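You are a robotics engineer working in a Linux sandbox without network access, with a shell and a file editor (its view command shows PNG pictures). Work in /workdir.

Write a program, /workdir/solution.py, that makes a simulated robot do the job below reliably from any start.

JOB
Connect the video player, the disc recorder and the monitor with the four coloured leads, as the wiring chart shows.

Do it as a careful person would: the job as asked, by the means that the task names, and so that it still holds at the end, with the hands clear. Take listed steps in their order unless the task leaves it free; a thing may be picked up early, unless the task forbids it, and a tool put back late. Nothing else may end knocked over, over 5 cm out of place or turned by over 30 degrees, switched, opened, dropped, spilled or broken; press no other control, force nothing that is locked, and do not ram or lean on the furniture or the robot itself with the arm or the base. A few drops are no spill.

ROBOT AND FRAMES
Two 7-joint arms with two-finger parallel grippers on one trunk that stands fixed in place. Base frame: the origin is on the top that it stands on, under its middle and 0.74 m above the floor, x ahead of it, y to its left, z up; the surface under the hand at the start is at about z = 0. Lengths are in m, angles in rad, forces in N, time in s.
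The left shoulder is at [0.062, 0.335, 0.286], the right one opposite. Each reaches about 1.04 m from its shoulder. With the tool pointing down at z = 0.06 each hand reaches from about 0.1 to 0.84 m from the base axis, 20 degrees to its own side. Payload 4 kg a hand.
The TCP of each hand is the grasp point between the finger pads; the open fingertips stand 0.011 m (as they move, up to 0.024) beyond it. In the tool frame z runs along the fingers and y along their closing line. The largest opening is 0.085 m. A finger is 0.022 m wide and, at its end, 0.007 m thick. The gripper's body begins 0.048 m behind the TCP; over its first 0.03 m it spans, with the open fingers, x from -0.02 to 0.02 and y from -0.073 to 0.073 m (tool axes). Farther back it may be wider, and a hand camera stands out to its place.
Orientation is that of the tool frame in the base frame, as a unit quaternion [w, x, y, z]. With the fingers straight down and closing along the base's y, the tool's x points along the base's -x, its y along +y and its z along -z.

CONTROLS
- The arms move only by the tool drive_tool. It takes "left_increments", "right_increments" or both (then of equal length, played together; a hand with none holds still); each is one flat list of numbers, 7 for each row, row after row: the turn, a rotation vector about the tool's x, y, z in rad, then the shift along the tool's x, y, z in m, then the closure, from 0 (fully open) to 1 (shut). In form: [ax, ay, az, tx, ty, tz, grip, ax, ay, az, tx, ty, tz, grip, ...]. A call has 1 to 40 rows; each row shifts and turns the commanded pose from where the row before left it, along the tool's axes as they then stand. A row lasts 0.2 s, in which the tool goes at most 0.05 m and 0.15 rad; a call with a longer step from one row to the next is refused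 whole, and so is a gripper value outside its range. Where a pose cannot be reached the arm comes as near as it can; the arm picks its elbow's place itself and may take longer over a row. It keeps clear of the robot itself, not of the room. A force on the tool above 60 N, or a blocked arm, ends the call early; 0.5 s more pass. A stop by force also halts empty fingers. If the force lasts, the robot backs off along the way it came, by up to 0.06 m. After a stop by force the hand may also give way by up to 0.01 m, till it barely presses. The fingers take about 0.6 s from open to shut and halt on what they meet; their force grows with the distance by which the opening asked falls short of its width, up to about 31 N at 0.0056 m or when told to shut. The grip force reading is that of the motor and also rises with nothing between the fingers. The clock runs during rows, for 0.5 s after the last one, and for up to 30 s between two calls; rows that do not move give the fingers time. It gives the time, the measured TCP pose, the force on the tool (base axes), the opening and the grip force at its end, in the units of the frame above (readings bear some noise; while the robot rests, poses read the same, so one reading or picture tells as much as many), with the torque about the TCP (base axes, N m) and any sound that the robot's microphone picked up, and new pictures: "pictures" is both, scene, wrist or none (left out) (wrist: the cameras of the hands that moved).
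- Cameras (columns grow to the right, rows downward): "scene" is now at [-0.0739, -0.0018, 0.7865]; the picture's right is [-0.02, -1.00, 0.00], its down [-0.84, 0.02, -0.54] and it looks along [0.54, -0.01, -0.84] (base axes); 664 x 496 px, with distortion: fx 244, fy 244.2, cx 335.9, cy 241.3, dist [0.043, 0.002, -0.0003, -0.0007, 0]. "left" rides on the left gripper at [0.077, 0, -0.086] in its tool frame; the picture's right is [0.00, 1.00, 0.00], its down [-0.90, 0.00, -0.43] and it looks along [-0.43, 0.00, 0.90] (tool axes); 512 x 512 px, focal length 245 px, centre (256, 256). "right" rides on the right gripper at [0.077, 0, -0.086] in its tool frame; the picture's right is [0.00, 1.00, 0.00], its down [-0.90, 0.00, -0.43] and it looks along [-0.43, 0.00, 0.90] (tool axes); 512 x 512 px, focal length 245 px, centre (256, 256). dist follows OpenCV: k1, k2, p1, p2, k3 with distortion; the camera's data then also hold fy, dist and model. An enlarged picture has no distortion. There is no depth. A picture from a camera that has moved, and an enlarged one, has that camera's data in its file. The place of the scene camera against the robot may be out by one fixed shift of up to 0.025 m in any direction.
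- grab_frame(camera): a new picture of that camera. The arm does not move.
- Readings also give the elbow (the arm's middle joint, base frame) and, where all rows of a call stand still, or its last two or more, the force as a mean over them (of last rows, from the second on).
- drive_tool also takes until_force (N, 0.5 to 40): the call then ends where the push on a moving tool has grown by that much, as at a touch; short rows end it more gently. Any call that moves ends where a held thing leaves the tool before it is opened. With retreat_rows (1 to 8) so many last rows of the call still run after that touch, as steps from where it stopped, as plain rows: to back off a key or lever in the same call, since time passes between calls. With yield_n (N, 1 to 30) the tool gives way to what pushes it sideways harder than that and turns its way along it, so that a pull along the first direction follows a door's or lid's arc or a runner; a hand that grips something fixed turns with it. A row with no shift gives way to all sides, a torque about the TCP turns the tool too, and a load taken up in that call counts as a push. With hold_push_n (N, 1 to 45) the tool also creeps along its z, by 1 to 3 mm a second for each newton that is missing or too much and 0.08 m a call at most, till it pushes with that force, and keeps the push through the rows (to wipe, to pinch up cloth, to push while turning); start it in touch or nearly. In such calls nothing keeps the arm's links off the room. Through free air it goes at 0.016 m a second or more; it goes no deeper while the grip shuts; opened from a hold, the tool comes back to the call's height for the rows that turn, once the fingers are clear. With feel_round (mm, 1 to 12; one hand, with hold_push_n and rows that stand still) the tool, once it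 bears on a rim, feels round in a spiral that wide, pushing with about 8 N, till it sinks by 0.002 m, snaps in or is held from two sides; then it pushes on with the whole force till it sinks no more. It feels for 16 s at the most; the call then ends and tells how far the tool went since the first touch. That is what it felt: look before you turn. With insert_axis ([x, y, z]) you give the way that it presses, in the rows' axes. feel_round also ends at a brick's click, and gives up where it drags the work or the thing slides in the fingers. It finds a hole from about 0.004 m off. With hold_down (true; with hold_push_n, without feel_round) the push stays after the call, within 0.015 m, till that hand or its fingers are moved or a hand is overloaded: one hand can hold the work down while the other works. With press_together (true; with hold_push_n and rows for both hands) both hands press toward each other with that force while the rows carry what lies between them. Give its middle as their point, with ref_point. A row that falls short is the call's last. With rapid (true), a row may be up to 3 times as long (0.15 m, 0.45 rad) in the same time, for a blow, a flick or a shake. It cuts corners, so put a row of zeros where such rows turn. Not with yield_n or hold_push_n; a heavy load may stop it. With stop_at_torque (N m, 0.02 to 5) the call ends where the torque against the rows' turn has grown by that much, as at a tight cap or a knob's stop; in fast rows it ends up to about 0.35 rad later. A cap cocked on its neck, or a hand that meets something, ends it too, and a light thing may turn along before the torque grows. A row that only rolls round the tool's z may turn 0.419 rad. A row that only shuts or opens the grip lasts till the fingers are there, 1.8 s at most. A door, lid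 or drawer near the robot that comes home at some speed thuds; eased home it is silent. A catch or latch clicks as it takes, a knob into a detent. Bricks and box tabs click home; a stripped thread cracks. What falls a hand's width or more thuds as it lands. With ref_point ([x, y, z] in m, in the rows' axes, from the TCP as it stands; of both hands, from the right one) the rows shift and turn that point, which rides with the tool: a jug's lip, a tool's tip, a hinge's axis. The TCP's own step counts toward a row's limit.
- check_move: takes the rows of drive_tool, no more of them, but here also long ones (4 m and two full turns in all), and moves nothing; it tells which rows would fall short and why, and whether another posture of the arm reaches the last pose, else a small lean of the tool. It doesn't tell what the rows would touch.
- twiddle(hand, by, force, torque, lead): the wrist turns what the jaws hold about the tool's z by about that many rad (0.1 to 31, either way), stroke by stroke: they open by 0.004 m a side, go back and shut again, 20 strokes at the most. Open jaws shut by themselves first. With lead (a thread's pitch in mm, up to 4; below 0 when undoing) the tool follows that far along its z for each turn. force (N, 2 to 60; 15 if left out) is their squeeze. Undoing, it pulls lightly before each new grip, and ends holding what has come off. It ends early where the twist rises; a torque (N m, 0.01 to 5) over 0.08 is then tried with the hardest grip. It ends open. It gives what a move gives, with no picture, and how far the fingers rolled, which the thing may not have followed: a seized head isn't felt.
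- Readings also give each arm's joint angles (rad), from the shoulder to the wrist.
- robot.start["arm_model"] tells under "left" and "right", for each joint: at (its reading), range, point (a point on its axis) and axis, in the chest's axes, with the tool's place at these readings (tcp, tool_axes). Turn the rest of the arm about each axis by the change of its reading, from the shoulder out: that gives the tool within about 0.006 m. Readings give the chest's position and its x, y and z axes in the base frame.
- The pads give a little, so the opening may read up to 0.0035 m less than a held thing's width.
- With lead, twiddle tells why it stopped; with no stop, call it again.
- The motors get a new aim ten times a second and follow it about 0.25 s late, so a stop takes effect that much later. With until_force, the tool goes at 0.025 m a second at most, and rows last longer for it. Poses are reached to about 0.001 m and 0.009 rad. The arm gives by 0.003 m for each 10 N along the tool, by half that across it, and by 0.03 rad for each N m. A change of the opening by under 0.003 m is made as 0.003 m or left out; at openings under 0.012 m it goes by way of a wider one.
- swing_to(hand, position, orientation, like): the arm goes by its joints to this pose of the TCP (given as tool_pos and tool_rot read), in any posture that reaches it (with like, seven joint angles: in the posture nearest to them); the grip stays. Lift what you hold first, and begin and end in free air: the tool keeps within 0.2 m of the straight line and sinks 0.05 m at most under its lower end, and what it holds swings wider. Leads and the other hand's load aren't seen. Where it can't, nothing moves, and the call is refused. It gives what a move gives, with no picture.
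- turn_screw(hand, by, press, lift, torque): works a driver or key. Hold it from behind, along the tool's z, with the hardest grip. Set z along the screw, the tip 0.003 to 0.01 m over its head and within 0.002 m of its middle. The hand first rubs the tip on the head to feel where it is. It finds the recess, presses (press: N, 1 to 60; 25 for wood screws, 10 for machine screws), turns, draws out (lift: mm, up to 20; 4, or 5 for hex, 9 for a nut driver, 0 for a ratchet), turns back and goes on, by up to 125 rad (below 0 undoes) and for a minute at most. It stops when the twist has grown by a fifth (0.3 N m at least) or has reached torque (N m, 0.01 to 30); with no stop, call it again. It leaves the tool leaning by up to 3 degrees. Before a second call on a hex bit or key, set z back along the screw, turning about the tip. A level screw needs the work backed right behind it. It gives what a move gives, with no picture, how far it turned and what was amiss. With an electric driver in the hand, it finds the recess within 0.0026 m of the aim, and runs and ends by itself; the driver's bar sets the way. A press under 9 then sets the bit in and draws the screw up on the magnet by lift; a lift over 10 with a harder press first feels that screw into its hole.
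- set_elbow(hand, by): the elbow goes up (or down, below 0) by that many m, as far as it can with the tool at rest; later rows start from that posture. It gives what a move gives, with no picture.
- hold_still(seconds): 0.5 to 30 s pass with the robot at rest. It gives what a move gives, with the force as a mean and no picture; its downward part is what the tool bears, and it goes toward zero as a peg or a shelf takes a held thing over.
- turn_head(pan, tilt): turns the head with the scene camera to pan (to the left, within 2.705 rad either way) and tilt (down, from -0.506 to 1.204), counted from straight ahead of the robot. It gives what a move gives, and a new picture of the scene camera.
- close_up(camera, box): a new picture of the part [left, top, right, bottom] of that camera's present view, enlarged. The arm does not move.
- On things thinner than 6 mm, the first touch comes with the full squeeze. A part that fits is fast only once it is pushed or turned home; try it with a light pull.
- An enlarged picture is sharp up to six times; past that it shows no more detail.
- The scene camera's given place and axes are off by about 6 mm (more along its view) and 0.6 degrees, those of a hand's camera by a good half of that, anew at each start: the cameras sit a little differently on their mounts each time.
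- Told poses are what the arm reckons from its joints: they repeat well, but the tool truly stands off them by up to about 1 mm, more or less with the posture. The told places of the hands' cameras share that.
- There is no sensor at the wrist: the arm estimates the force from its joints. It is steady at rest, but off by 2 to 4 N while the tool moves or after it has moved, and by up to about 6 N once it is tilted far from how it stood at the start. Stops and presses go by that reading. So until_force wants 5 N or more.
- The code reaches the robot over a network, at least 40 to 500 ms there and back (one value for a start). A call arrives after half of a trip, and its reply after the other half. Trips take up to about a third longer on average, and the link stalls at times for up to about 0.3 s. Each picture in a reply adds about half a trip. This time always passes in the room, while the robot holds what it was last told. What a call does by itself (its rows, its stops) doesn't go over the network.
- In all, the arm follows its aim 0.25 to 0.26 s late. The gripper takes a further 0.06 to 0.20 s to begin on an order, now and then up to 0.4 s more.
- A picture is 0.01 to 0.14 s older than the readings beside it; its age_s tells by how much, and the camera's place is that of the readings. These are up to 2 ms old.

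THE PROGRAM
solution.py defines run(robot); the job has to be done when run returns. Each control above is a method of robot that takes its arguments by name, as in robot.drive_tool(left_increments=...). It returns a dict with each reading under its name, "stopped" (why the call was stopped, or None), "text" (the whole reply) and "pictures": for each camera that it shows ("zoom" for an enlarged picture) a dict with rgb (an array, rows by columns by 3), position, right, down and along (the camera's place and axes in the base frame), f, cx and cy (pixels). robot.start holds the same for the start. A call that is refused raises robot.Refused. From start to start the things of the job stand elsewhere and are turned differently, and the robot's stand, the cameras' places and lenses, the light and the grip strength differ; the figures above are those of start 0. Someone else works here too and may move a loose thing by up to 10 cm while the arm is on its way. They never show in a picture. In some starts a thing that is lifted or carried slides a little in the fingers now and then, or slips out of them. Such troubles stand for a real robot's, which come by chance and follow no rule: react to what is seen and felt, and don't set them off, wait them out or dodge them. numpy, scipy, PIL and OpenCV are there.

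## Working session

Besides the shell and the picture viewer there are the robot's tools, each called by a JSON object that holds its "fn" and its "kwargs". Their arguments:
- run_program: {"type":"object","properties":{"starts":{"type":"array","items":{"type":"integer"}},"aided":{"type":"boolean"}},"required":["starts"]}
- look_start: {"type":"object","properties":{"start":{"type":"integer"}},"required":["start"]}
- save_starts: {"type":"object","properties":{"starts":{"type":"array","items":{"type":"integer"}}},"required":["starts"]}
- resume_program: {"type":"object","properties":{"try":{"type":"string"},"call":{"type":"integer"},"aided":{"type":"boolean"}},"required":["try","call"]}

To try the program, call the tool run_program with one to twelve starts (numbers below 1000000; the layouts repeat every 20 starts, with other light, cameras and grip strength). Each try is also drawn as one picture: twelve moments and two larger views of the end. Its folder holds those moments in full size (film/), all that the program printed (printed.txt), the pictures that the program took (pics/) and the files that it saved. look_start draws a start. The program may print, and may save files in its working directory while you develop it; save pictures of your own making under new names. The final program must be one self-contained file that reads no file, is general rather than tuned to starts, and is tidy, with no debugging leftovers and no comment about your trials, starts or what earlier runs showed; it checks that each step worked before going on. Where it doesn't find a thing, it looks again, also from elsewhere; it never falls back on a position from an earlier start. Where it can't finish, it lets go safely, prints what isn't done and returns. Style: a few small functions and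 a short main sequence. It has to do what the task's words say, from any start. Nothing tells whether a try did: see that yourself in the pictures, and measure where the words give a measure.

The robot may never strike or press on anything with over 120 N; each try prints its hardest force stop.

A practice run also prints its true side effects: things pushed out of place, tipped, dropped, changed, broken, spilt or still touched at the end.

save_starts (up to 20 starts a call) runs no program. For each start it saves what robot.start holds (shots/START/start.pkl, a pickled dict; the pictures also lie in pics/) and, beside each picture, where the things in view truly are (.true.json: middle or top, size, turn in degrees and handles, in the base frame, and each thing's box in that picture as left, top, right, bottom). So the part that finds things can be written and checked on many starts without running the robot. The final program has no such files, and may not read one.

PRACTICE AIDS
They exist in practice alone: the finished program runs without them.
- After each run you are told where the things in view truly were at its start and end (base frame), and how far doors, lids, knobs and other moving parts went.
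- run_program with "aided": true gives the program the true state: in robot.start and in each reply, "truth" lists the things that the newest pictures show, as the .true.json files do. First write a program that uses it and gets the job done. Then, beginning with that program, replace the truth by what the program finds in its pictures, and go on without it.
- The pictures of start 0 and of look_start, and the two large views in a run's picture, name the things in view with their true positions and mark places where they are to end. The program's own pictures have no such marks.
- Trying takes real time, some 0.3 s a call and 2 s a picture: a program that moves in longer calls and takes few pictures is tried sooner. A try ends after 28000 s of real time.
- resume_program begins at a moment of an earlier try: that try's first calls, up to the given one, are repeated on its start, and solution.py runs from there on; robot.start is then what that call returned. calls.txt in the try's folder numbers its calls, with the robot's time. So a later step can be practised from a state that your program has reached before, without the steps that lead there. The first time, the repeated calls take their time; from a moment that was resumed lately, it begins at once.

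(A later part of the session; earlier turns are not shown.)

{"fn": "run_program", "kwargs": {"starts": [0,6,8,9,13,14], "aided": true}}

```text
start 0: the program ran to its end; ended at 43 s after 18 calls; force stops 0; side effects: none; picture: runs/009_start0/film.png
truly, at the start (base frame, m): yellow lead middle [0.397, 0.128, 0.003]; yellow plug middle [0.379, 0.35, 0.006], turned 5.0 degrees; yellow plug middle [0.427, -0.092, 0.006], turned -169.0 degrees; white lead middle [0.407, -0.053, 0.004]; white plug middle [0.433, 0.152, 0.006], turned -162.0 degrees; white plug middle [0.356, -0.264, 0.006], turned 1.0 degrees; red lead middle [0.369, -0.023, 0.003]; red plug middle [0.372, 0.196, 0.006], turned -16.0 degrees; red plug middle [0.414, -0.24, 0.006], turned -169.0 degrees; blue lead middle [0.24, -0.124, 0.003]; blue plug middle [0.215, 0.098, 0.006], turned 7.0 degrees; blue plug middle [0.261, -0.346, 0.006], turned -175.0 degrees; disc recorder middle [0.585, -0.075, 0.055], turned -90.0 degrees; video monitor middle [0.585, -0.344, 0.117], turned -89.0 degrees; video player middle [0.585, 0.27, 0.05], turned -90.0 degrees
truly, at the end (base frame, m): yellow lead middle [0.397, 0.128, 0.003]; yellow plug middle [0.379, 0.35, 0.006], turned 5.0 degrees; yellow plug middle [0.427, -0.092, 0.006], turned -169.0 degrees; white lead middle [0.407, -0.053, 0.004]; white plug middle [0.433, 0.152, 0.006], turned -162.0 degrees; white plug middle [0.356, -0.264, 0.006], turned 1.0 degrees; red lead middle [0.369, -0.023, 0.003]; red plug middle [0.372, 0.196, 0.006], turned -16.0 degrees; red plug middle [0.414, -0.24, 0.006], turned -169.0 degrees; blue lead middle [0.24, -0.124, 0.003]; blue plug middle [0.215, 0.098, 0.006], turned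 7.0 degrees; blue plug middle [0.261, -0.346, 0.006], turned -175.0 degrees; video monitor middle [0.585, -0.344, 0.117], turned -89.0 degrees; video player middle [0.585, 0.27, 0.05], turned -90.0 degrees; disc recorder middle [0.585, -0.075, 0.055], turned -90.0 degrees
left dt 4.0 travel 1.23 q [ 1.385 -0.526  1.088  2.053  0.216  1.175  2.498] dq [ 0.015 -0.015  0.001 -0.     0.013  0.007 -0.016] err [-0.6  0.4  0. ]
time_s: 4.0
left_tool_pos: [0.3294, 0.3004, 0.3]
left_tool_rot: [0.019, -0.128, 0.979, -0.156]
left_contact_force: [2.2, 0.5, 0.5]
left_torque: [0.0, 0.42, -0.1]
left_width: 0.0853
left_finger_force: 0.1
left_joint angles: [1.4, -0.541, 1.089, 2.053, 0.229, 1.182, 2.482]
left_elbow: [0.033, 0.5402, 0.6499]
right_tool_pos: [0.3594, -0.111, 0.3744]
right_tool_rot: [0.001, -0.001, 1.0, 0.001]
right_contact_force: [0.0, 0.0, -0.1]
right_torque: [0.01, 0.0, 0.01]
right_width: 0.0853
right_finger_force: 0.0
right_joint angles: [0.283, 0.157, -0.415, 1.485, 0.063, 1.511, 2.447]
right_elbow: [0.1219, -0.318, 0.702]
chest position: [0.0001, -0.0001, 0.2859]
chest axes: [[1.0, 0.0, 0.0], [0.0, 1.0, 0.0], [0.0, 0.0, 1.0]]
head pan, tilt: [-0.021, 1.002]
right dt 4.8 travel 1.51 q [ 1.33  -0.476  1.093  2.053  0.16   1.163  2.575] dq [ 0.017 -0.014  0.     0.     0.018  0.003 -0.02 ] err [ 0.1  0.  -0.2]
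left dt 5.1 travel 1.03 q [1.337 0.488 0.512 1.906 0.289 0.788 1.448] dq [-0.033 -0.006 -0.048 -0.002  0.03   0.008 -0.029] err [-0.328  0.266 -0.026]
left dt 2.5 travel 0.31 q [1.2   0.479 0.182 1.972 0.632 0.862 1.726] dq [-0.032 -0.003 -0.042 -0.002  0.019  0.012 -0.017] err [0.287 0.246 0.176]
left dt 4.9 travel 1.34 q [-0.173  0.26  -0.779  2.246  0.578  0.416  2.523] dq [-0.007  0.005 -0.013 -0.005  0.01   0.012 -0.017] err [-0.286 -0.213 -0.172]
left dt 5.1 travel 1.49 q [-1.675  0.494 -1.935  2.003  0.206  1.166  2.547] dq [ 0.043  0.045 -0.022  0.001  0.058  0.016 -0.079] err [-0.6  0.1  0.1]
right dt 4.0 travel 1.01 q [1.422 0.491 0.658 1.948 0.207 0.746 1.55 ] dq [-0.038 -0.011 -0.051 -0.002  0.03   0.003 -0.028] err [-0.228  0.334 -0.526]
right dt 2.5 travel 0.31 q [1.336 0.472 0.391 2.019 0.547 0.786 1.827] dq [ 0.018  0.001  0.024  0.002 -0.016 -0.006  0.021] err [-0.613 -0.046  0.076]
right dt 5.2 travel 1.52 q [ 2.538 -0.333  1.936  2.311  0.814  0.477  2.359] dq [-0.028 -0.03  -0.056  0.007  0.076  0.024 -0.085] err [-0.186  0.213 -0.772]
right dt 4.3 travel 1.12 q [ 1.386 -0.524  1.089  2.053  0.215  1.175  2.498] dq [ 0.01  -0.014 -0.005  0.     0.015  0.003 -0.025] err [ 0.  -0.4 -0.2]

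start 6: the program ran to its end; ended at 40 s after 18 calls; force stops 0; side effects: none; picture: runs/009_start6/film.png
truly, at the start (base frame, m): yellow lead middle [0.355, 0.061, 0.003]; yellow plug middle [0.391, 0.281, 0.006], turned -9.0 degrees; yellow plug middle [0.32, -0.16, 0.006], turned 174.0 degrees; white lead middle [0.4, 0.104, 0.003]; white plug middle [0.437, 0.323, 0.006], turned -10.0 degrees; white plug middle [0.358, -0.116, 0.006], turned 169.0 degrees; red lead middle [0.299, -0.003, 0.003]; red plug middle [0.317, 0.219, 0.006], turned -2.0 degrees; red plug middle [0.272, -0.225, 0.006], turned 173.0 degrees; blue lead middle [0.268, -0.026, 0.003]; blue plug middle [0.207, 0.188, 0.006], turned 16.0 degrees; blue plug middle [0.327, -0.24, 0.006], turned -162.0 degrees; video monitor middle [0.578, -0.338, 0.117], turned -91.0 degrees; disc recorder middle [0.569, -0.078, 0.055], turned -90.0 degrees; video player middle [0.582, 0.263, 0.05], turned -92.0 degrees
truly, at the end (base frame, m): yellow lead middle [0.355, 0.061, 0.003]; yellow plug middle [0.391, 0.281, 0.006], turned -9.0 degrees; yellow plug middle [0.32, -0.16, 0.006], turned 174.0 degrees; white lead middle [0.4, 0.104, 0.003]; white plug middle [0.437, 0.323, 0.006], turned -10.0 degrees; white plug middle [0.358, -0.116, 0.006], turned 169.0 degrees; red lead middle [0.299, -0.003, 0.003]; red plug middle [0.317, 0.219, 0.006], turned -2.0 degrees; red plug middle [0.272, -0.225, 0.006], turned 173.0 degrees; blue lead middle [0.268, -0.026, 0.003]; blue plug middle [0.207, 0.188, 0.006], turned 16.0 degrees; blue plug middle [0.327, -0.24, 0.006], turned -162.0 degrees; video monitor middle [0.578, -0.338, 0.117], turned -91.0 degrees; video player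 middle [0.582, 0.263, 0.05], turned -92.0 degrees; disc recorder middle [0.569, -0.078, 0.055], turned -90.0 degrees
left dt 4.9 travel 1.59 q [ 1.385 -0.525  1.089  2.053  0.215  1.175  2.497] dq [ 0.016 -0.013 -0.002  0.     0.015  0.005 -0.022] err [ 0.3 -0.5 -0.1]
time_s: 4.9
left_tool_pos: [0.3303, 0.2995, 0.2999]
left_tool_rot: [0.02, -0.129, 0.979, -0.154]
left_contact_force: [1.9, 0.3, 1.2]
left_torque: [0.04, 0.18, 0.11]
left_width: 0.0853
left_finger_force: 0.0
left_joint angles: [1.401, -0.538, 1.087, 2.053, 0.23, 1.18, 2.475]
left_elbow: [0.0331, 0.5388, 0.65]
right_tool_pos: [0.4303, -0.1623, 0.3337]
right_tool_rot: [0.0, 0.0, 1.0, 0.001]
right_contact_force: [0.0, 0.0, 0.0]
right_torque: [0.0, -0.02, 0.0]
right_width: 0.0853
right_finger_force: 0.1
right_joint angles: [-0.164, 0.328, -0.819, 1.487, 0.239, 1.429, 2.48]
right_elbow: [0.1881, -0.359, 0.6859]
chest position: [0.0, 0.0, 0.2859]
chest axes: [[1.0, 0.0, 0.0], [0.0, 1.0, 0.0], [0.0, 0.0, 1.0]]
right dt 4.7 travel 1.53 q [-1.697  0.469 -1.927  2.003  0.177  1.161  2.587] dq [ 0.053  0.051 -0.01  -0.003  0.057  0.015 -0.079] err [0.  0.5 0. ]
left dt 4.5 travel 1.01 q [1.384 0.474 0.542 1.937 0.285 0.766 1.465] dq [ 0.012  0.002  0.02   0.002 -0.011 -0.005  0.013] err [ 0.176  0.013 -0.126]
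left dt 2.2 travel 0.31 q [1.322 0.47  0.315 2.008 0.581 0.811 1.785] dq [ 0.055  0.005  0.072  0.008 -0.029 -0.022  0.028] err [-0.477  0.207 -0.024]
left dt 4.9 travel 1.48 q [ 2.553 -0.378  1.863  2.309  0.904  0.526  2.252] dq [-0.017 -0.034 -0.051  0.004  0.065  0.036 -0.074] err [-0.393 -0.157 -0.372]
left dt 4.2 travel 1.18 q [ 1.354 -0.498  1.092  2.053  0.185  1.168  2.541] dq [ 0.014 -0.013  0.002 -0.002  0.01   0.003 -0.012] err [0.3 0.  0.4]
right dt 3.7 travel 0.99 q [-1.791 -0.473 -2.552  1.954  0.262  0.739  1.519] dq [ 0.042 -0.012  0.061 -0.001 -0.047 -0.004  0.048] err [-0.228  0.234  0.174]
right dt 2.5 travel 0.41 q [-1.683 -0.501 -2.544  2.028  0.427  0.726  1.972] dq [ 0.001 -0.002 -0.002  0.     0.004  0.002 -0.005] err [-0.213  0.054 -0.424]
right dt 4.6 travel 1.32 q [-0.539  0.358 -1.221  2.299  0.882  0.516  2.237] dq [ 0.001  0.002 -0.002  0.001  0.012  0.002 -0.015] err [ 0.214 -0.087 -0.172]
right dt 4.0 travel 1.14 q [-1.679  0.488 -1.932  2.003  0.199  1.165  2.557] dq [ 0.044  0.048 -0.021  0.002  0.058  0.01  -0.077] err [0.2 0.5 0. ]

start 8: the program ran to its end; ended at 32 s after 18 calls; force stops 0; side effects: none; picture: runs/009_start8/film.png
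truly, at the start (base frame, m): yellow lead middle [0.373, 0.23, 0.003]; yellow plug middle [0.351, 0.452, 0.006], turned 6.0 degrees; yellow plug middle [0.389, 0.008, 0.006], turned -176.0 degrees; white lead middle [0.235, 0.047, 0.004]; white plug middle [0.269, 0.267, 0.006], turned -5.0 degrees; white plug middle [0.195, -0.172, 0.006], turned 170.0 degrees; red lead middle [0.247, 0.117, 0.003]; red plug middle [0.245, 0.34, 0.006], turned 1.0 degrees; red plug middle [0.25, -0.106, 0.006], turned 179.0 degrees; blue lead middle [0.151, 0.053, 0.003]; blue plug middle [0.188, 0.273, 0.006], turned -9.0 degrees; blue plug middle [0.111, -0.166, 0.006], turned 169.0 degrees; video player middle [0.539, 0.311, 0.05], turned -90.0 degrees; disc recorder middle [0.53, -0.028, 0.055], turned -92.0 degrees; video monitor middle [0.463, -0.323, 0.117], turned -114.0 degrees
truly, at the end (base frame, m): yellow lead middle [0.373, 0.23, 0.003]; yellow plug middle [0.351, 0.452, 0.006], turned 6.0 degrees; yellow plug middle [0.389, 0.008, 0.006], turned -176.0 degrees; white lead middle [0.235, 0.047, 0.004]; white plug middle [0.269, 0.267, 0.006], turned -5.0 degrees; white plug middle [0.195, -0.172, 0.006], turned 170.0 degrees; red lead middle [0.247, 0.117, 0.003]; red plug middle [0.245, 0.34, 0.006], turned 1.0 degrees; red plug middle [0.25, -0.106, 0.006], turned 179.0 degrees; blue lead middle [0.151, 0.053, 0.003]; blue plug middle [0.188, 0.273, 0.006], turned -9.0 degrees; blue plug middle [0.111, -0.166, 0.006], turned 169.0 degrees; video monitor middle [0.463, -0.323, 0.117], turned -114.0 degrees; video player middle [0.539, 0.311, 0.05], turned -90.0 degrees; disc recorder middle [0.53, -0.028, 0.055], turned -92.0 degrees
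left dt 3.1 travel 0.91 q [ 1.351 -0.494  1.093  2.053  0.181  1.167  2.547] dq [ 0.017 -0.016  0.    -0.     0.014  0.004 -0.022] err [-0.3 -0.3 -0.1]
time_s: 3.1
left_tool_pos: [0.3297, 0.2997, 0.2999]
left_tool_rot: [0.02, -0.128, 0.979, -0.156]
left_contact_force: [-0.3, -2.8, 0.3]
left_torque: [0.41, -0.15, -0.01]
left_width: 0.0851
left_finger_force: 0.0
left_joint angles: [1.368, -0.51, 1.093, 2.053, 0.195, 1.171, 2.525]
left_elbow: [0.0281, 0.528, 0.656]
right_tool_pos: [0.3725, -0.0524, 0.3579]
right_tool_rot: [0.0, 0.001, 1.0, 0.0]
right_contact_force: [0.0, 0.0, 0.0]
right_torque: [-0.01, 0.01, -0.01]
right_width: 0.0851
right_finger_force: 0.1
right_joint angles: [0.707, 0.253, -0.023, 1.4, 0.005, 1.489, 2.412]
right_elbow: [0.1431, -0.2659, 0.693]
chest position: [-0.0001, -0.0, 0.286]
chest axes: [[1.0, 0.0, 0.0], [0.0, 1.0, 0.0], [0.0, 0.0, 1.0]]
head pan, tilt: [0.195, 1.084]
right dt 3.6 travel 1.12 q [ 1.363 -0.504  1.092  2.053  0.192  1.169  2.531] dq [ 0.012 -0.014 -0.005  0.001  0.016  0.002 -0.026] err [-0.1  0.  -0.4]
left dt 3.9 travel 0.97 q [1.653 0.445 0.859 2.1   0.159 0.697 1.558] dq [-0.033 -0.014 -0.051  0.     0.042  0.003 -0.041] err [-0.128 -0.134 -0.426]
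left dt 1.9 travel 0.30 q [1.565 0.42  0.573 2.162 0.498 0.736 1.802] dq [ 0.037  0.004  0.045  0.006 -0.02  -0.012  0.022] err [-0.413  0.246 -0.024]
left dt 3.5 travel 1.05 q [ 2.187 -0.203  1.663  2.449  0.62   0.383  2.547] dq [-0.005 -0.026 -0.029 -0.002  0.069  0.022 -0.079] err [0.314 0.387 0.528]
left dt 3.1 travel 0.83 q [ 1.351 -0.495  1.092  2.053  0.182  1.167  2.546] dq [ 0.012 -0.016 -0.003  0.001  0.015 -0.001 -0.022] err [0.2 0.1 0. ]
right dt 4.1 travel 1.09 q [1.606 0.543 0.686 1.874 0.134 0.865 1.418] dq [-0.028 -0.011 -0.042 -0.001  0.028  0.002 -0.023] err [-0.032  0.002 -0.126]
right dt 1.8 travel 0.33 q [1.455 0.519 0.318 1.914 0.471 0.938 1.699] dq [-0.038 -0.008 -0.053  0.001  0.028  0.01  -0.025] err [0.231 0.02  0.476]
right dt 3.2 travel 0.81 q [ 0.677  0.129 -0.076  2.328  0.352  0.377  2.484] dq [ 0.005  0.     0.004 -0.     0.004  0.002 -0.002] err [-0.076 -0.32  -0.072]
right dt 4.0 travel 1.17 q [ 1.352 -0.495  1.093  2.053  0.181  1.167  2.546] dq [ 0.02  -0.016  0.007 -0.002  0.013  0.006 -0.017] err [ 0.1 -0.5  0.1]

start 9: the program ran to its end; ended at 43 s after 18 calls; force stops 0; side effects: none; picture: runs/009_start9/film.png
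truly, at the start (base frame, m): yellow lead middle [0.365, 0.193, 0.003]; yellow plug middle [0.386, 0.415, 0.006], turned -5.0 degrees; yellow plug middle [0.341, -0.028, 0.006], turned 174.0 degrees; white lead middle [0.289, 0.211, 0.003]; white plug middle [0.288, 0.434, 0.006], turned 0.0 degrees; white plug middle [0.286, -0.012, 0.006], turned 179.0 degrees; red lead middle [0.168, 0.047, 0.003]; red plug middle [0.208, 0.265, 0.006], turned -6.0 degrees; red plug middle [0.121, -0.171, 0.006], turned 168.0 degrees; blue lead middle [0.165, 0.174, 0.003]; blue plug middle [0.146, 0.395, 0.006], turned 5.0 degrees; blue plug middle [0.184, -0.048, 0.006], turned -172.0 degrees; disc recorder middle [0.526, 0.017, 0.055], turned -92.0 degrees; video monitor middle [0.509, -0.257, 0.117], turned -98.0 degrees; video player middle [0.535, 0.37, 0.05], turned -90.0 degrees
truly, at the end (base frame, m): yellow lead middle [0.365, 0.193, 0.003]; yellow plug middle [0.386, 0.415, 0.006], turned -5.0 degrees; yellow plug middle [0.341, -0.028, 0.006], turned 174.0 degrees; white lead middle [0.289, 0.211, 0.003]; white plug middle [0.288, 0.434, 0.006], turned 0.0 degrees; white plug middle [0.286, -0.012, 0.006], turned 179.0 degrees; red lead middle [0.168, 0.047, 0.003]; red plug middle [0.208, 0.265, 0.006], turned -6.0 degrees; red plug middle [0.121, -0.171, 0.006], turned 168.0 degrees; blue lead middle [0.165, 0.174, 0.003]; blue plug middle [0.184, -0.048, 0.006], turned -172.0 degrees; video monitor middle [0.509, -0.257, 0.117], turned -98.0 degrees; video player middle [0.535, 0.37, 0.05], turned -90.0 degrees; disc recorder middle [0.526, 0.017, 0.055], turned -92.0 degrees
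left dt 5.1 travel 1.62 q [-1.69  -0.265 -1.12   2.003 -0.543  1.399 -2.673] dq [-0.045 -0.028 -0.011  0.001 -0.021  0.023  0.038] err [-0.3  0.1  0.1]
time_s: 5.1
left_tool_pos: [0.3297, 0.3001, 0.3001]
left_tool_rot: [0.02, -0.128, 0.979, -0.155]
left_contact_force: [0.7, 1.9, 0.9]
left_torque: [-0.4, 0.22, -0.1]
left_width: 0.0852
left_finger_force: 0.0
left_joint angles: [-1.735, -0.293, -1.131, 2.004, -0.564, 1.422, -2.635]
left_elbow: [0.072, 0.203, 0.6868]
right_tool_pos: [0.3764, -0.017, 0.3392]
right_tool_rot: [0.001, 0.001, 1.0, -0.002]
right_contact_force: [0.0, 0.0, 0.2]
right_torque: [0.01, -0.02, -0.01]
right_width: 0.0852
right_finger_force: 0.1
right_joint angles: [0.784, 0.321, 0.005, 1.365, 0.002, 1.457, 2.361]
right_elbow: [0.158, -0.2399, 0.6849]
chest position: [-0.0, -0.0, 0.2857]
chest axes: [[1.0, 0.0, 0.0], [0.0, 1.0, 0.0], [0.0, 0.0, 1.0]]
head pan, tilt: [0.262, 1.093]
right dt 3.6 travel 1.09 q [ 1.372 -0.513  1.091  2.052  0.202  1.172  2.517] dq [ 0.016 -0.011  0.    -0.001  0.013  0.006 -0.019] err [-0.4 -0.2 -0.3]
left dt 8.1 travel 2.36 q [ 0.324  0.36  -0.748  2.211 -2.249 -0.935 -2.304] dq [ 0.013 -0.007  0.017  0.006  0.001  0.012 -0.002] err [ 0.172 -0.034  0.174]
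left dt 2.5 travel 0.52 q [ 0.644  0.346 -0.506  2.296 -2.2   -0.93  -1.79 ] dq [ 0.009 -0.004  0.014 -0.001 -0.008  0.007  0.01 ] err [-0.213 -0.354  0.276]
left dt 5.7 travel 1.83 q [-1.179  0.197 -1.454  2.444 -2.759 -0.35  -0.142] dq [-0.001  0.011 -0.01   0.003  0.04  -0.001 -0.045] err [ 0.014 -0.013 -0.172]
left dt 4.1 travel 1.01 q [-1.353  0.854 -2.114  2.006 -2.565 -1.36  -1.149] dq [-0.015 -0.018  0.013  0.001 -0.015  0.014  0.028] err [ 0.  -0.1 -0.3]
right dt 4.2 travel 1.14 q [1.57  0.598 0.593 1.736 0.138 0.954 1.36 ] dq [-0.013 -0.005 -0.026  0.001  0.021  0.001 -0.021] err [-0.432  0.002 -0.326]
right dt 2.1 travel 0.34 q [1.43  0.584 0.238 1.77  0.46  1.033 1.681] dq [-0.03  -0.003 -0.048  0.002  0.029  0.007 -0.026] err [ 0.131  0.22  -0.124]
right dt 3.1 travel 0.63 q [ 0.776  0.191 -0.113  2.246  0.444  0.431  2.28 ] dq [-0.01   0.001 -0.009 -0.003 -0.004  0.004  0.005] err [-0.176  0.18  -0.072]
right dt 4.2 travel 1.21 q [ 1.371 -0.511  1.091  2.052  0.2    1.172  2.519] dq [ 0.013 -0.014 -0.002  0.002  0.015 -0.001 -0.018] err [ 0.6  0.1 -0.4]

start 13: the program ran to its end; ended at 35 s after 17 calls; force stops 0; side effects: none; picture: runs/009_start13/film.png
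truly, at the start (base frame, m): yellow lead middle [0.302, 0.054, 0.003]; yellow plug middle [0.292, 0.276, 0.006], turned 2.0 degrees; yellow plug middle [0.307, -0.169, 0.006], turned -179.0 degrees; white lead middle [0.253, 0.059, 0.003]; white plug middle [0.237, 0.281, 0.006], turned 4.0 degrees; white plug middle [0.266, -0.164, 0.006], turned -177.0 degrees; red lead middle [0.155, -0.004, 0.003]; red plug middle [0.118, 0.216, 0.006], turned 11.0 degrees; red plug middle [0.189, -0.224, 0.006], turned -172.0 degrees; blue lead middle [0.14, -0.211, 0.003]; blue plug middle [0.159, 0.011, 0.006], turned -174.0 degrees; video monitor middle [0.426, -0.453, 0.117], turned -96.0 degrees; disc recorder middle [0.468, -0.18, 0.055], turned -90.0 degrees; video player middle [0.459, 0.177, 0.05], turned -82.0 degrees
truly, at the end (base frame, m): yellow lead middle [0.302, 0.054, 0.003]; yellow plug middle [0.292, 0.276, 0.006], turned 2.0 degrees; yellow plug middle [0.307, -0.169, 0.006], turned -179.0 degrees; white lead middle [0.253, 0.059, 0.003]; white plug middle [0.237, 0.281, 0.006], turned 4.0 degrees; white plug middle [0.266, -0.164, 0.006], turned -177.0 degrees; red lead middle [0.155, -0.004, 0.003]; red plug middle [0.118, 0.216, 0.006], turned 11.0 degrees; red plug middle [0.189, -0.224, 0.006], turned -172.0 degrees; blue lead middle [0.14, -0.211, 0.003]; blue plug middle [0.159, 0.011, 0.006], turned -174.0 degrees; blue plug middle [0.119, -0.433, 0.006], turned 172.0 degrees; video monitor middle [0.426, -0.453, 0.117], turned -96.0 degrees; disc recorder middle [0.468, -0.18, 0.055], turned -90.0 degrees; video player middle [0.459, 0.177, 0.05], turned -82.0 degrees
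left dt 4.1 travel 1.30 q [ 1.364 -0.508  1.089  2.053  0.195  1.171  2.525] dq [ 0.017 -0.012  0.002 -0.     0.014  0.002 -0.019] err [ 0.2 -0.2 -0.2]
time_s: 4.1
left_tool_pos: [0.3302, 0.2998, 0.2998]
left_tool_rot: [0.021, -0.129, 0.979, -0.156]
left_contact_force: [2.1, -0.9, 0.9]
left_torque: [-0.09, 0.38, -0.29]
left_width: 0.0853
left_finger_force: 0.1
left_joint angles: [1.381, -0.52, 1.091, 2.053, 0.209, 1.173, 2.506]
left_elbow: [0.0299, 0.5318, 0.6539]
right_tool_pos: [0.4077, -0.3595, 0.3222]
right_tool_rot: [0.001, 0.001, 1.0, 0.002]
right_contact_force: [0.0, 0.0, 0.1]
right_torque: [-0.02, 0.02, 0.01]
right_width: 0.0853
right_finger_force: 0.1
right_joint angles: [1.97, -0.686, 1.309, 1.73, 0.656, 1.607, 2.438]
right_elbow: [0.1711, -0.5672, 0.6152]
chest position: [0.0003, 0.0002, 0.2857]
chest axes: [[1.0, 0.0, 0.0], [0.0, 1.0, 0.0], [0.0, 0.0, 1.0]]
right dt 2.3 travel 0.60 q [ 1.371 -0.513  1.09   2.052  0.202  1.173  2.518] dq [ 0.018 -0.016 -0.003  0.002  0.016  0.002 -0.026] err [-0.1  0.3 -0.1]
left dt 5.1 travel 1.33 q [1.586 0.644 0.509 1.618 0.13  1.092 1.178] dq [-0.034 -0.009 -0.057 -0.002  0.038  0.004 -0.035] err [-0.236 -0.284 -0.326]
left dt 2.1 travel 0.38 q [1.399 0.65  0.076 1.621 0.454 1.208 1.512] dq [-0.006  0.001 -0.008 -0.     0.005  0.003  0.003] err [0.34  0.292 0.276]
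left dt 2.8 travel 0.63 q [ 0.779  0.232 -0.385  2.21   0.666  0.581  1.754] dq [ 0.001 -0.005  0.008  0.005 -0.005 -0.009  0.009] err [-0.067  0.589  0.328]
left dt 4.8 travel 1.47 q [ 1.345 -0.491  1.09   2.053  0.177  1.167  2.551] dq [ 0.015 -0.012 -0.001 -0.     0.013  0.002 -0.019] err [-0.2 -0.3 -0.1]
right dt 5.6 travel 1.65 q [ 0.717  0.19  -0.421  2.364  0.719  0.828  0.841] dq [ 0.02   0.     0.021 -0.001 -0.003 -0.001  0.009] err [-0.028 -0.266 -0.326]
right dt 2.1 travel 0.32 q [ 0.656  0.304 -0.72   2.419  0.873  0.985  1.159] dq [-0.     0.001 -0.001 -0.     0.    -0.001  0.005] err [-0.013  0.054 -0.124]
no ik [ 0.282 -0.275  0.169]
right dt 5.8 travel 1.81 q [ 1.348 -0.493  1.091  2.053  0.179  1.168  2.55 ] dq [ 0.012 -0.013 -0.004  0.     0.013  0.003 -0.019] err [-0.1 -0.4  0.3]

start 14: the program ran to its end; ended at 36 s after 18 calls; force stops 0; side effects: none; picture: runs/009_start14/film.png
truly, at the start (base frame, m): yellow lead middle [0.389, -0.024, 0.003]; yellow plug middle [0.398, 0.199, 0.006], turned -2.0 degrees; yellow plug middle [0.375, -0.247, 0.006], turned 176.0 degrees; white lead middle [0.276, -0.118, 0.003]; white plug middle [0.263, 0.105, 0.006], turned 4.0 degrees; white plug middle [0.286, -0.341, 0.006], turned -178.0 degrees; red lead middle [0.22, -0.039, 0.003]; red plug middle [0.263, 0.179, 0.006], turned -11.0 degrees; red plug middle [0.174, -0.258, 0.006], turned 167.0 degrees; blue lead middle [0.176, -0.125, 0.003]; blue plug middle [0.213, 0.095, 0.006], turned -10.0 degrees; blue plug middle [0.134, -0.344, 0.006], turned 169.0 degrees; video monitor middle [0.558, -0.397, 0.117], turned -99.0 degrees; disc recorder middle [0.584, -0.116, 0.055], turned -91.0 degrees; video player middle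 [0.584, 0.226, 0.05], turned -91.0 degrees
truly, at the end (base frame, m): yellow lead middle [0.389, -0.024, 0.003]; yellow plug middle [0.398, 0.199, 0.006], turned -2.0 degrees; yellow plug middle [0.375, -0.247, 0.006], turned 176.0 degrees; white lead middle [0.276, -0.118, 0.003]; white plug middle [0.263, 0.105, 0.006], turned 4.0 degrees; white plug middle [0.286, -0.341, 0.006], turned -178.0 degrees; red lead middle [0.22, -0.039, 0.003]; red plug middle [0.263, 0.179, 0.006], turned -11.0 degrees; red plug middle [0.174, -0.258, 0.006], turned 167.0 degrees; blue lead middle [0.176, -0.125, 0.003]; blue plug middle [0.213, 0.095, 0.006], turned -10.0 degrees; blue plug middle [0.134, -0.344, 0.006], turned 169.0 degrees; video monitor middle [0.558, -0.397, 0.117], turned -99.0 degrees; video player middle [0.584, 0.226, 0.05], turned -91.0 degrees; disc recorder middle [0.584, -0.116, 0.055], turned -91.0 degrees
left dt 5.0 travel 1.65 q [ 1.385 -0.525  1.088  2.053  0.216  1.176  2.497] dq [ 0.008 -0.013 -0.006  0.003  0.011 -0.001 -0.019] err [-0.8 -0.4 -0.1]
time_s: 5.0
left_tool_pos: [0.3292, 0.2996, 0.2999]
left_tool_rot: [0.022, -0.13, 0.979, -0.157]
left_contact_force: [1.0, 0.7, -0.9]
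left_torque: [-0.1, 0.12, 0.25]
left_width: 0.0853
left_finger_force: 0.1
left_joint angles: [1.393, -0.538, 1.082, 2.056, 0.227, 1.175, 2.478]
left_elbow: [0.0309, 0.539, 0.65]
right_tool_pos: [0.483, -0.2495, 0.3206]
right_tool_rot: [0.001, 0.001, 1.0, 0.0]
right_contact_force: [0.2, 0.0, -0.2]
right_torque: [-0.02, 0.08, 0.01]
right_width: 0.0853
right_finger_force: 0.0
right_joint angles: [-0.504, 0.503, -1.119, 1.442, 0.45, 1.473, 2.532]
right_elbow: [0.229, -0.4331, 0.657]
chest position: [0.0001, 0.0001, 0.2858]
chest axes: [[1.0, 0.0, 0.0], [0.0, 1.0, 0.0], [0.0, 0.0, 1.0]]
head pan, tilt: [-0.175, 1.033]
right dt 3.7 travel 1.18 q [-1.68   0.487 -1.933  2.002  0.198  1.165  2.558] dq [ 0.015  0.017 -0.004 -0.     0.017  0.004 -0.02 ] err [ 0.3 -0.1  0.5]
left dt 4.1 travel 1.08 q [1.328 0.532 0.431 1.804 0.296 0.857 1.4  ] dq [ 0.033  0.009  0.051 -0.001 -0.036 -0.004  0.029] err [-0.197 -0.43  -0.226]
left dt 2.0 travel 0.32 q [1.257 0.532 0.193 1.868 0.579 0.915 1.752] dq [-0.028 -0.001 -0.041 -0.     0.02   0.012 -0.015] err [-0.213  0.455  0.176]
left dt 3.6 travel 1.01 q [ 0.215  0.247 -0.465  2.201  0.455  0.41   2.555] dq [ 0.019 -0.004  0.023  0.003 -0.01  -0.005  0.007] err [-0.111 -0.068 -0.172]
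left dt 4.9 travel 1.53 q [ 1.351 -0.495  1.091  2.053  0.181  1.167  2.545] dq [ 0.012 -0.011 -0.002  0.     0.013  0.002 -0.018] err [ 0.1 -0.6  0.4]
right dt 3.4 travel 0.96 q [-1.843 -0.448 -2.514  2.007  0.268  0.686  1.58 ] dq [ 0.042 -0.015  0.057  0.002 -0.038 -0.007  0.034] err [-0.352 -0.232 -0.226]
right dt 2.1 travel 0.36 q [-1.767 -0.464 -2.553  2.089  0.492  0.672  1.97 ] dq [ 0.036 -0.014  0.052 -0.007 -0.045 -0.005  0.048] err [0.19  0.489 0.276]
right dt 4.2 travel 1.31 q [-0.668  0.34  -1.196  2.301  0.787  0.469  2.44 ] dq [-0.002  0.002 -0.007  0.003  0.011 -0.    -0.017] err [-0.153  0.261  0.028]
right dt 3.4 travel 1.00 q [-1.674  0.494 -1.935  2.003  0.206  1.167  2.547] dq [-0.002  0.012 -0.009  0.002  0.009 -0.001 -0.013] err [-0.5 -0.2  0.5]
```

```bash
cd /workdir; ls runs; ls runs/009*; cat runs/009*/printed.txt
```

```text
002_start1
003_start0
004_start1
005_start1
006_start1
007_start1
008_start1
009_start0
009_start13
009_start14
009_start6
009_start8
009_start9
runs/009_start0:
calls.txt
film
film.png
log.pkl
pics
printed.txt
solution.py

runs/009_start13:
calls.txt
film
film.png
log.pkl
pics
printed.txt
solution.py

runs/009_start14:
calls.txt
film
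film.png
log.pkl
pics
printed.txt
solution.py

runs/009_start6:
calls.txt
film
film.png
log.pkl
pics
printed.txt
solution.py

runs/009_start8:
calls.txt
film
film.png
log.pkl
pics
printed.txt
solution.py

runs/009_start9:
calls.txt
film
film.png
log.pkl
pics
printed.txt
solution.py
left dt 4.0 travel 1.23 q [ 1.385 -0.526  1.088  2.053  0.216  1.175  2.498] dq [ 0.015 -0.015  0.001 -0.     0.013  0.007 -0.016] err [-0.6  0.4  0. ]
time_s: 4.0
left_tool_pos: [0.3294, 0.3004, 0.3]
left_tool_rot: [0.019, -0.128, 0.979, -0.156]
left_contact_force: [2.2, 0.5, 0.5]
left_torque: [0.0, 0.42, -0.1]
left_width: 0.0853
left_finger_force: 0.1
left_joint angles: [1.4, -0.541, 1.089, 2.053, 0.229, 1.182, 2.482]
left_elbow: [0.033, 0.5402, 0.6499]
right_tool_pos: [0.3594, -0.111, 0.3744]
right_tool_rot: [0.001, -0.001, 1.0, 0.001]
right_contact_force: [0.0, 0.0, -0.1]
right_torque: [0.01, 0.0, 0.01]
right_width: 0.0853
right_finger_force: 0.0
right_joint angles: [0.283, 0.157, -0.415, 1.485, 0.063, 1.511, 2.447]
right_elbow: [0.1219, -0.318, 0.702]
chest position: [0.0001, -0.0001, 0.2859]
chest axes: [[1.0, 0.0, 0.0], [0.0, 1.0, 0.0], [0.0, 0.0, 1.0]]
head pan, tilt: [-0.021, 1.002]
right dt 4.8 travel 1.51 q [ 1.33  -0.476  1.093  2.053  0.16   1.163  2.575] dq [ 0.017 -0.014  0.     0.     0.018  0.003 -0.02 ] err [ 0.1  0.  -0.2]
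left dt 5.1 travel 1.03 q [1.337 0.488 0.512 1.906 0.289 0.788 1.448] dq [-0.033 -0.006 -0.048 -0.002  0.03   0.008 -0.029] err [-0.328  0.266 -0.026]
left dt 2.5 travel 0.31 q [1.2   0.479 0.182 1.972 0.632 0.862 1.726] dq [-0.032 -0.003 -0.042 -0.002  0.019  0.012 -0.017] err [0.287 0.246 0.176]
left dt 4.9 travel 1.34 q [-0.173  0.26  -0.779  2.246  0.578  0.416  2.523] dq [-0.007  0.005 -0.013 -0.005  0.01   0.012 -0.017] err [-0.286 -0.213 -0.172]
left dt 5.1 travel 1.49 q [-1.675  0.494 -1.935  2.003  0.206  1.166  2.547] dq [ 0.043  0.045 -0.022  0.001  0.058  0.016 -0.079] err [-0.6  0.1  0.1]
right dt 4.0 travel 1.01 q [1.422 0.491 0.658 1.948 0.207 0.746 1.55 ] dq [-0.038 -0.011 -0.051 -0.002  0.03   0.003 -0.028] err [-0.228  0.334 -0.526]
right dt 2.5 travel 0.31 q [1.336 0.472 0.391 2.019 0.547 0.786 1.827] dq [ 0.018  0.001  0.024  0.002 -0.016 -0.006  0.021] err [-0.613 -0.046  0.076]
right dt 5.2 travel 1.52 q [ 2.538 -0.333  1.936  2.311  0.814  0.477  2.359] dq [-0.028 -0.03  -0.056  0.007  0.076  0.024 -0.085] err [-0.186  0.213 -0.772]
right dt 4.3 travel 1.12 q [ 1.386 -0.524  1.089  2.053  0.215  1.175  2.498] dq [ 0.01  -0.014 -0.005  0.     0.015  0.003 -0.025] err [ 0.  -0.4 -0.2]
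left dt 4.1 travel 1.30 q [ 1.364 -0.508  1.089  2.053  0.195  1.171  2.525] dq [ 0.017 -0.012  0.002 -0.     0.014  0.002 -0.019] err [ 0.2 -0.2 -0.2]
time_s: 4.1
left_tool_pos: [0.3302, 0.2998, 0.2998]
left_tool_rot: [0.021, -0.129, 0.979, -0.156]
left_contact_force: [2.1, -0.9, 0.9]
left_torque: [-0.09, 0.38, -0.29]
left_width: 0.0853
left_finger_force: 0.1
left_joint angles: [1.381, -0.52, 1.091, 2.053, 0.209, 1.173, 2.506]
left_elbow: [0.0299, 0.5318, 0.6539]
right_tool_pos: [0.4077, -0.3595, 0.3222]
right_tool_rot: [0.001, 0.001, 1.0, 0.002]
right_contact_force: [0.0, 0.0, 0.1]
right_torque: [-0.02, 0.02, 0.01]
right_width: 0.0853
right_finger_force: 0.1
right_joint angles: [1.97, -0.686, 1.309, 1.73, 0.656, 1.607, 2.438]
right_elbow: [0.1711, -0.5672, 0.6152]
chest position: [0.0003, 0.0002, 0.2857]
chest axes: [[1.0, 0.0, 0.0], [0.0, 1.0, 0.0], [0.0, 0.0, 1.0]]
right dt 2.3 travel 0.60 q [ 1.371 -0.513  1.09   2.052  0.202  1.173  2.518] dq [ 0.018 -0.016 -0.003  0.002  0.016  0.002 -0.026] err [-0.1  0.3 -0.1]
left dt 5.1 travel 1.33 q [1.586 0.644 0.509 1.618 0.13  1.092 1.178] dq [-0.034 -0.009 -0.057 -0.002  0.038  0.004 -0.035] err [-0.236 -0.284 -0.326]
left dt 2.1 travel 0.38 q [1.399 0.65  0.076 1.621 0.454 1.208 1.512] dq [-0.006  0.001 -0.008 -0.     0.005  0.003  0.003] err [0.34  0.292 0.276]
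left dt 2.8 travel 0.63 q [ 0.779  0.232 -0.385  2.21   0.666  0.581  1.754] dq [ 0.001 -0.005  0.008  0.005 -0.005 -0.009  0.009] err [-0.067  0.589  0.328]
left dt 4.8 travel 1.47 q [ 1.345 -0.491  1.09   2.053  0.177  1.167  2.551] dq [ 0.015 -0.012 -0.001 -0.     0.013  0.002 -0.019] err [-0.2 -0.3 -0.1]
right dt 5.6 travel 1.65 q [ 0.717  0.19  -0.421  2.364  0.719  0.828  0.841] dq [ 0.02   0.     0.021 -0.001 -0.003 -0.001  0.009] err [-0.028 -0.266 -0.326]
right dt 2.1 travel 0.32 q [ 0.656  0.304 -0.72   2.419  0.873  0.985  1.159] dq [-0.     0.001 -0.001 -0.     0.    -0.001  0.005] err [-0.013  0.054 -0.124]
no ik [ 0.282 -0.275  0.169]
right dt 5.8 travel 1.81 q [ 1.348 -0.493  1.091  2.053  0.179  1.168  2.55 ] dq [ 0.012 -0.013 -0.004  0.     0.013  0.003 -0.019] err [-0.1 -0.4  0.3]
left dt 5.0 travel 1.65 q [ 1.385 -0.525  1.088  2.053  0.216  1.176  2.497] dq [ 0.008 -0.013 -0.006  0.003  0.011 -0.001 -0.019] err [-0.8 -0.4 -0.1]
time_s: 5.0
left_tool_pos: [0.3292, 0.2996, 0.2999]
left_tool_rot: [0.022, -0.13, 0.979, -0.157]
left_contact_force: [1.0, 0.7, -0.9]
left_torque: [-0.1, 0.12, 0.25]
left_width: 0.0853
left_finger_force: 0.1
left_joint angles: [1.393, -0.538, 1.082, 2.056, 0.227, 1.175, 2.478]
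left_elbow: [0.0309, 0.539, 0.65]
right_tool_pos: [0.483, -0.2495, 0.3206]
right_tool_rot: [0.001, 0.001, 1.0, 0.0]
right_contact_force: [0.2, 0.0, -0.2]
right_torque: [-0.02, 0.08, 0.01]
right_width: 0.0853
right_finger_force: 0.0
right_joint angles: [-0.504, 0.503, -1.119, 1.442, 0.45, 1.473, 2.532]
right_elbow: [0.229, -0.4331, 0.657]
chest position: [0.0001, 0.0001, 0.2858]
chest axes: [[1.0, 0.0, 0.0], [0.0, 1.0, 0.0], [0.0, 0.0, 1.0]]
head pan, tilt: [-0.175, 1.033]
right dt 3.7 travel 1.18 q [-1.68   0.487 -1.933  2.002  0.198  1.165  2.558] dq [ 0.015  0.017 -0.004 -0.     0.017  0.004 -0.02 ] err [ 0.3 -0.1  0.5]
left dt 4.1 travel 1.08 q [1.328 0.532 0.431 1.804 0.296 0.857 1.4  ] dq [ 0.033  0.009  0.051 -0.001 -0.036 -0.004  0.029] err [-0.197 -0.43  -0.226]
left dt 2.0 travel 0.32 q [1.257 0.532 0.193 1.868 0.579 0.915 1.752] dq [-0.028 -0.001 -0.041 -0.     0.02   0.012 -0.015] err [-0.213  0.455  0.176]
left dt 3.6 travel 1.01 q [ 0.215  0.247 -0.465  2.201  0.455  0.41   2.555] dq [ 0.019 -0.004  0.023  0.003 -0.01  -0.005  0.007] err [-0.111 -0.068 -0.172]
left dt 4.9 travel 1.53 q [ 1.351 -0.495  1.091  2.053  0.181  1.167  2.545] dq [ 0.012 -0.011 -0.002  0.     0.013  0.002 -0.018] err [ 0.1 -0.6  0.4]
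right dt 3.4 travel 0.96 q [-1.843 -0.448 -2.514  2.007  0.268  0.686  1.58 ] dq [ 0.042 -0.015  0.057  0.002 -0.038 -0.007  0.034] err [-0.352 -0.232 -0.226]
right dt 2.1 travel 0.36 q [-1.767 -0.464 -2.553  2.089  0.492  0.672  1.97 ] dq [ 0.036 -0.014  0.052 -0.007 -0.045 -0.005  0.048] err [0.19  0.489 0.276]
right dt 4.2 travel 1.31 q [-0.668  0.34  -1.196  2.301  0.787  0.469  2.44 ] dq [-0.002  0.002 -0.007  0.003  0.011 -0.    -0.017] err [-0.153  0.261  0.028]
right dt 3.4 travel 1.00 q [-1.674  0.494 -1.935  2.003  0.206  1.167  2.547] dq [-0.002  0.012 -0.009  0.002  0.009 -0.001 -0.013] err [-0.5 -0.2  0.5]
left dt 4.9 travel 1.59 q [ 1.385 -0.525  1.089  2.053  0.215  1.175  2.497] dq [ 0.016 -0.013 -0.002  0.     0.015  0.005 -0.022] err [ 0.3 -0.5 -0.1]
time_s: 4.9
left_tool_pos: [0.3303, 0.2995, 0.2999]
left_tool_rot: [0.02, -0.129, 0.979, -0.154]
left_contact_force: [1.9, 0.3, 1.2]
left_torque: [0.04, 0.18, 0.11]
left_width: 0.0853
left_finger_force: 0.0
left_joint angles: [1.401, -0.538, 1.087, 2.053, 0.23, 1.18, 2.475]
left_elbow: [0.0331, 0.5388, 0.65]
right_tool_pos: [0.4303, -0.1623, 0.3337]
right_tool_rot: [0.0, 0.0, 1.0, 0.001]
right_contact_force: [0.0, 0.0, 0.0]
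right_torque: [0.0, -0.02, 0.0]
right_width: 0.0853
right_finger_force: 0.1
right_joint angles: [-0.164, 0.328, -0.819, 1.487, 0.239, 1.429, 2.48]
right_elbow: [0.1881, -0.359, 0.6859]
chest position: [0.0, 0.0, 0.2859]
chest axes: [[1.0, 0.0, 0.0], [0.0, 1.0, 0.0], [0.0, 0.0, 1.0]]
right dt 4.7 travel 1.53 q [-1.697  0.469 -1.927  2.003  0.177  1.161  2.587] dq [ 0.053  0.051 -0.01  -0.003  0.057  0.015 -0.079] err [0.  0.5 0. ]
left dt 4.5 travel 1.01 q [1.384 0.474 0.542 1.937 0.285 0.766 1.465] dq [ 0.012  0.002  0.02   0.002 -0.011 -0.005  0.013] err [ 0.176  0.013 -0.126]
left dt 2.2 travel 0.31 q [1.322 0.47  0.315 2.008 0.581 0.811 1.785] dq [ 0.055  0.005  0.072  0.008 -0.029 -0.022  0.028] err [-0.477  0.207 -0.024]
left dt 4.9 travel 1.48 q [ 2.553 -0.378  1.863  2.309  0.904  0.526  2.252] dq [-0.017 -0.034 -0.051  0.004  0.065  0.036 -0.074] err [-0.393 -0.157 -0.372]
left dt 4.2 travel 1.18 q [ 1.354 -0.498  1.092  2.053  0.185  1.168  2.541] dq [ 0.014 -0.013  0.002 -0.002  0.01   0.003 -0.012] err [0.3 0.  0.4]
right dt 3.7 travel 0.99 q [-1.791 -0.473 -2.552  1.954  0.262  0.739  1.519] dq [ 0.042 -0.012  0.061 -0.001 -0.047 -0.004  0.048] err [-0.228  0.234  0.174]
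right dt 2.5 travel 0.41 q [-1.683 -0.501 -2.544  2.028  0.427  0.726  1.972] dq [ 0.001 -0.002 -0.002  0.     0.004  0.002 -0.005] err [-0.213  0.054 -0.424]
right dt 4.6 travel 1.32 q [-0.539  0.358 -1.221  2.299  0.882  0.516  2.237] dq [ 0.001  0.002 -0.002  0.001  0.012  0.002 -0.015] err [ 0.214 -0.087 -0.172]
right dt 4.0 travel 1.14 q [-1.679  0.488 -1.932  2.003  0.199  1.165  2.557] dq [ 0.044  0.048 -0.021  0.002  0.058  0.01  -0.077] err [0.2 0.5 0. ]
left dt 3.1 travel 0.91 q [ 1.351 -0.494  1.093  2.053  0.181  1.167  2.547] dq [ 0.017 -0.016  0.    -0.     0.014  0.004 -0.022] err [-0.3 -0.3 -0.1]
time_s: 3.1
left_tool_pos: [0.3297, 0.2997, 0.2999]
left_tool_rot: [0.02, -0.128, 0.979, -0.156]
left_contact_force: [-0.3, -2.8, 0.3]
left_torque: [0.41, -0.15, -0.01]
left_width: 0.0851
left_finger_force: 0.0
left_joint angles: [1.368, -0.51, 1.093, 2.053, 0.195, 1.171, 2.525]
left_elbow: [0.0281, 0.528, 0.656]
right_tool_pos: [0.3725, -0.0524, 0.3579]
right_tool_rot: [0.0, 0.001, 1.0, 0.0]
right_contact_force: [0.0, 0.0, 0.0]
right_torque: [-0.01, 0.01, -0.01]
right_width: 0.0851
right_finger_force: 0.1
right_joint angles: [0.707, 0.253, -0.023, 1.4, 0.005, 1.489, 2.412]
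right_elbow: [0.1431, -0.2659, 0.693]
chest position: [-0.0001, -0.0, 0.286]
chest axes: [[1.0, 0.0, 0.0], [0.0, 1.0, 0.0], [0.0, 0.0, 1.0]]
head pan, tilt: [0.195, 1.084]
right dt 3.6 travel 1.12 q [ 1.363 -0.504  1.092  2.053  0.192  1.169  2.531] dq [ 0.012 -0.014 -0.005  0.001  0.016  0.002 -0.026] err [-0.1  0.  -0.4]
left dt 3.9 travel 0.97 q [1.653 0.445 0.859 2.1   0.159 0.697 1.558] dq [-0.033 -0.014 -0.051  0.     0.042  0.003 -0.041] err [-0.128 -0.134 -0.426]
left dt 1.9 travel 0.30 q [1.565 0.42  0.573 2.162 0.498 0.736 1.802] dq [ 0.037  0.004  0.045  0.006 -0.02  -0.012  0.022] err [-0.413  0.246 -0.024]
left dt 3.5 travel 1.05 q [ 2.187 -0.203  1.663  2.449  0.62   0.383  2.547] dq [-0.005 -0.026 -0.029 -0.002  0.069  0.022 -0.079] err [0.314 0.387 0.528]
left dt 3.1 travel 0.83 q [ 1.351 -0.495  1.092  2.053  0.182  1.167  2.546] dq [ 0.012 -0.016 -0.003  0.001  0.015 -0.001 -0.022] err [0.2 0.1 0. ]
right dt 4.1 travel 1.09 q [1.606 0.543 0.686 1.874 0.134 0.865 1.418] dq [-0.028 -0.011 -0.042 -0.001  0.028  0.002 -0.023] err [-0.032  0.002 -0.126]
right dt 1.8 travel 0.33 q [1.455 0.519 0.318 1.914 0.471 0.938 1.699] dq [-0.038 -0.008 -0.053  0.001  0.028  0.01  -0.025] err [0.231 0.02  0.476]
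right dt 3.2 travel 0.81 q [ 0.677  0.129 -0.076  2.328  0.352  0.377  2.484] dq [ 0.005  0.     0.004 -0.     0.004  0.002 -0.002] err [-0.076 -0.32  -0.072]
right dt 4.0 travel 1.17 q [ 1.352 -0.495  1.093  2.053  0.181  1.167  2.546] dq [ 0.02  -0.016  0.007 -0.002  0.013  0.006 -0.017] err [ 0.1 -0.5  0.1]
left dt 5.1 travel 1.62 q [-1.69  -0.265 -1.12   2.003 -0.543  1.399 -2.673] dq [-0.045 -0.028 -0.011  0.001 -0.021  0.023  0.038] err [-0.3  0.1  0.1]
time_s: 5.1
left_tool_pos: [0.3297, 0.3001, 0.3001]
left_tool_rot: [0.02, -0.128, 0.979, -0.155]
left_contact_force: [0.7, 1.9, 0.9]
left_torque: [-0.4, 0.22, -0.1]
left_width: 0.0852
left_finger_force: 0.0
left_joint angles: [-1.735, -0.293, -1.131, 2.004, -0.564, 1.422, -2.635]
left_elbow: [0.072, 0.203, 0.6868]
right_tool_pos: [0.3764, -0.017, 0.3392]
right_tool_rot: [0.001, 0.001, 1.0, -0.002]
right_contact_force: [0.0, 0.0, 0.2]
right_torque: [0.01, -0.02, -0.01]
right_width: 0.0852
right_finger_force: 0.1
right_joint angles: [0.784, 0.321, 0.005, 1.365, 0.002, 1.457, 2.361]
right_elbow: [0.158, -0.2399, 0.6849]
chest position: [-0.0, -0.0, 0.2857]
chest axes: [[1.0, 0.0, 0.0], [0.0, 1.0, 0.0], [0.0, 0.0, 1.0]]
head pan, tilt: [0.262, 1.093]
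right dt 3.6 travel 1.09 q [ 1.372 -0.513  1.091  2.052  0.202  1.172  2.517] dq [ 0.016 -0.011  0.    -0.001  0.013  0.006 -0.019] err [-0.4 -0.2 -0.3]
left dt 8.1 travel 2.36 q [ 0.324  0.36  -0.748  2.211 -2.249 -0.935 -2.304] dq [ 0.013 -0.007  0.017  0.006  0.001  0.012 -0.002] err [ 0.172 -0.034  0.174]
left dt 2.5 travel 0.52 q [ 0.644  0.346 -0.506  2.296 -2.2   -0.93  -1.79 ] dq [ 0.009 -0.004  0.014 -0.001 -0.008  0.007  0.01 ] err [-0.213 -0.354  0.276]
left dt 5.7 travel 1.83 q [-1.179  0.197 -1.454  2.444 -2.759 -0.35  -0.142] dq [-0.001  0.011 -0.01   0.003  0.04  -0.001 -0.045] err [ 0.014 -0.013 -0.172]
left dt 4.1 travel 1.01 q [-1.353  0.854 -2.114  2.006 -2.565 -1.36  -1.149] dq [-0.015 -0.018  0.013  0.001 -0.015  0.014  0.028] err [ 0.  -0.1 -0.3]
right dt 4.2 travel 1.14 q [1.57  0.598 0.593 1.736 0.138 0.954 1.36 ] dq [-0.013 -0.005 -0.026  0.001  0.021  0.001 -0.021] err [-0.432  0.002 -0.326]
right dt 2.1 travel 0.34 q [1.43  0.584 0.238 1.77  0.46  1.033 1.681] dq [-0.03  -0.003 -0.048  0.002  0.029  0.007 -0.026] err [ 0.131  0.22  -0.124]
right dt 3.1 travel 0.63 q [ 0.776  0.191 -0.113  2.246  0.444  0.431  2.28 ] dq [-0.01   0.001 -0.009 -0.003 -0.004  0.004  0.005] err [-0.176  0.18  -0.072]
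right dt 4.2 travel 1.21 q [ 1.371 -0.511  1.091  2.052  0.2    1.172  2.519] dq [ 0.013 -0.014 -0.002  0.002  0.015 -0.001 -0.018] err [ 0.6  0.1 -0.4]
```

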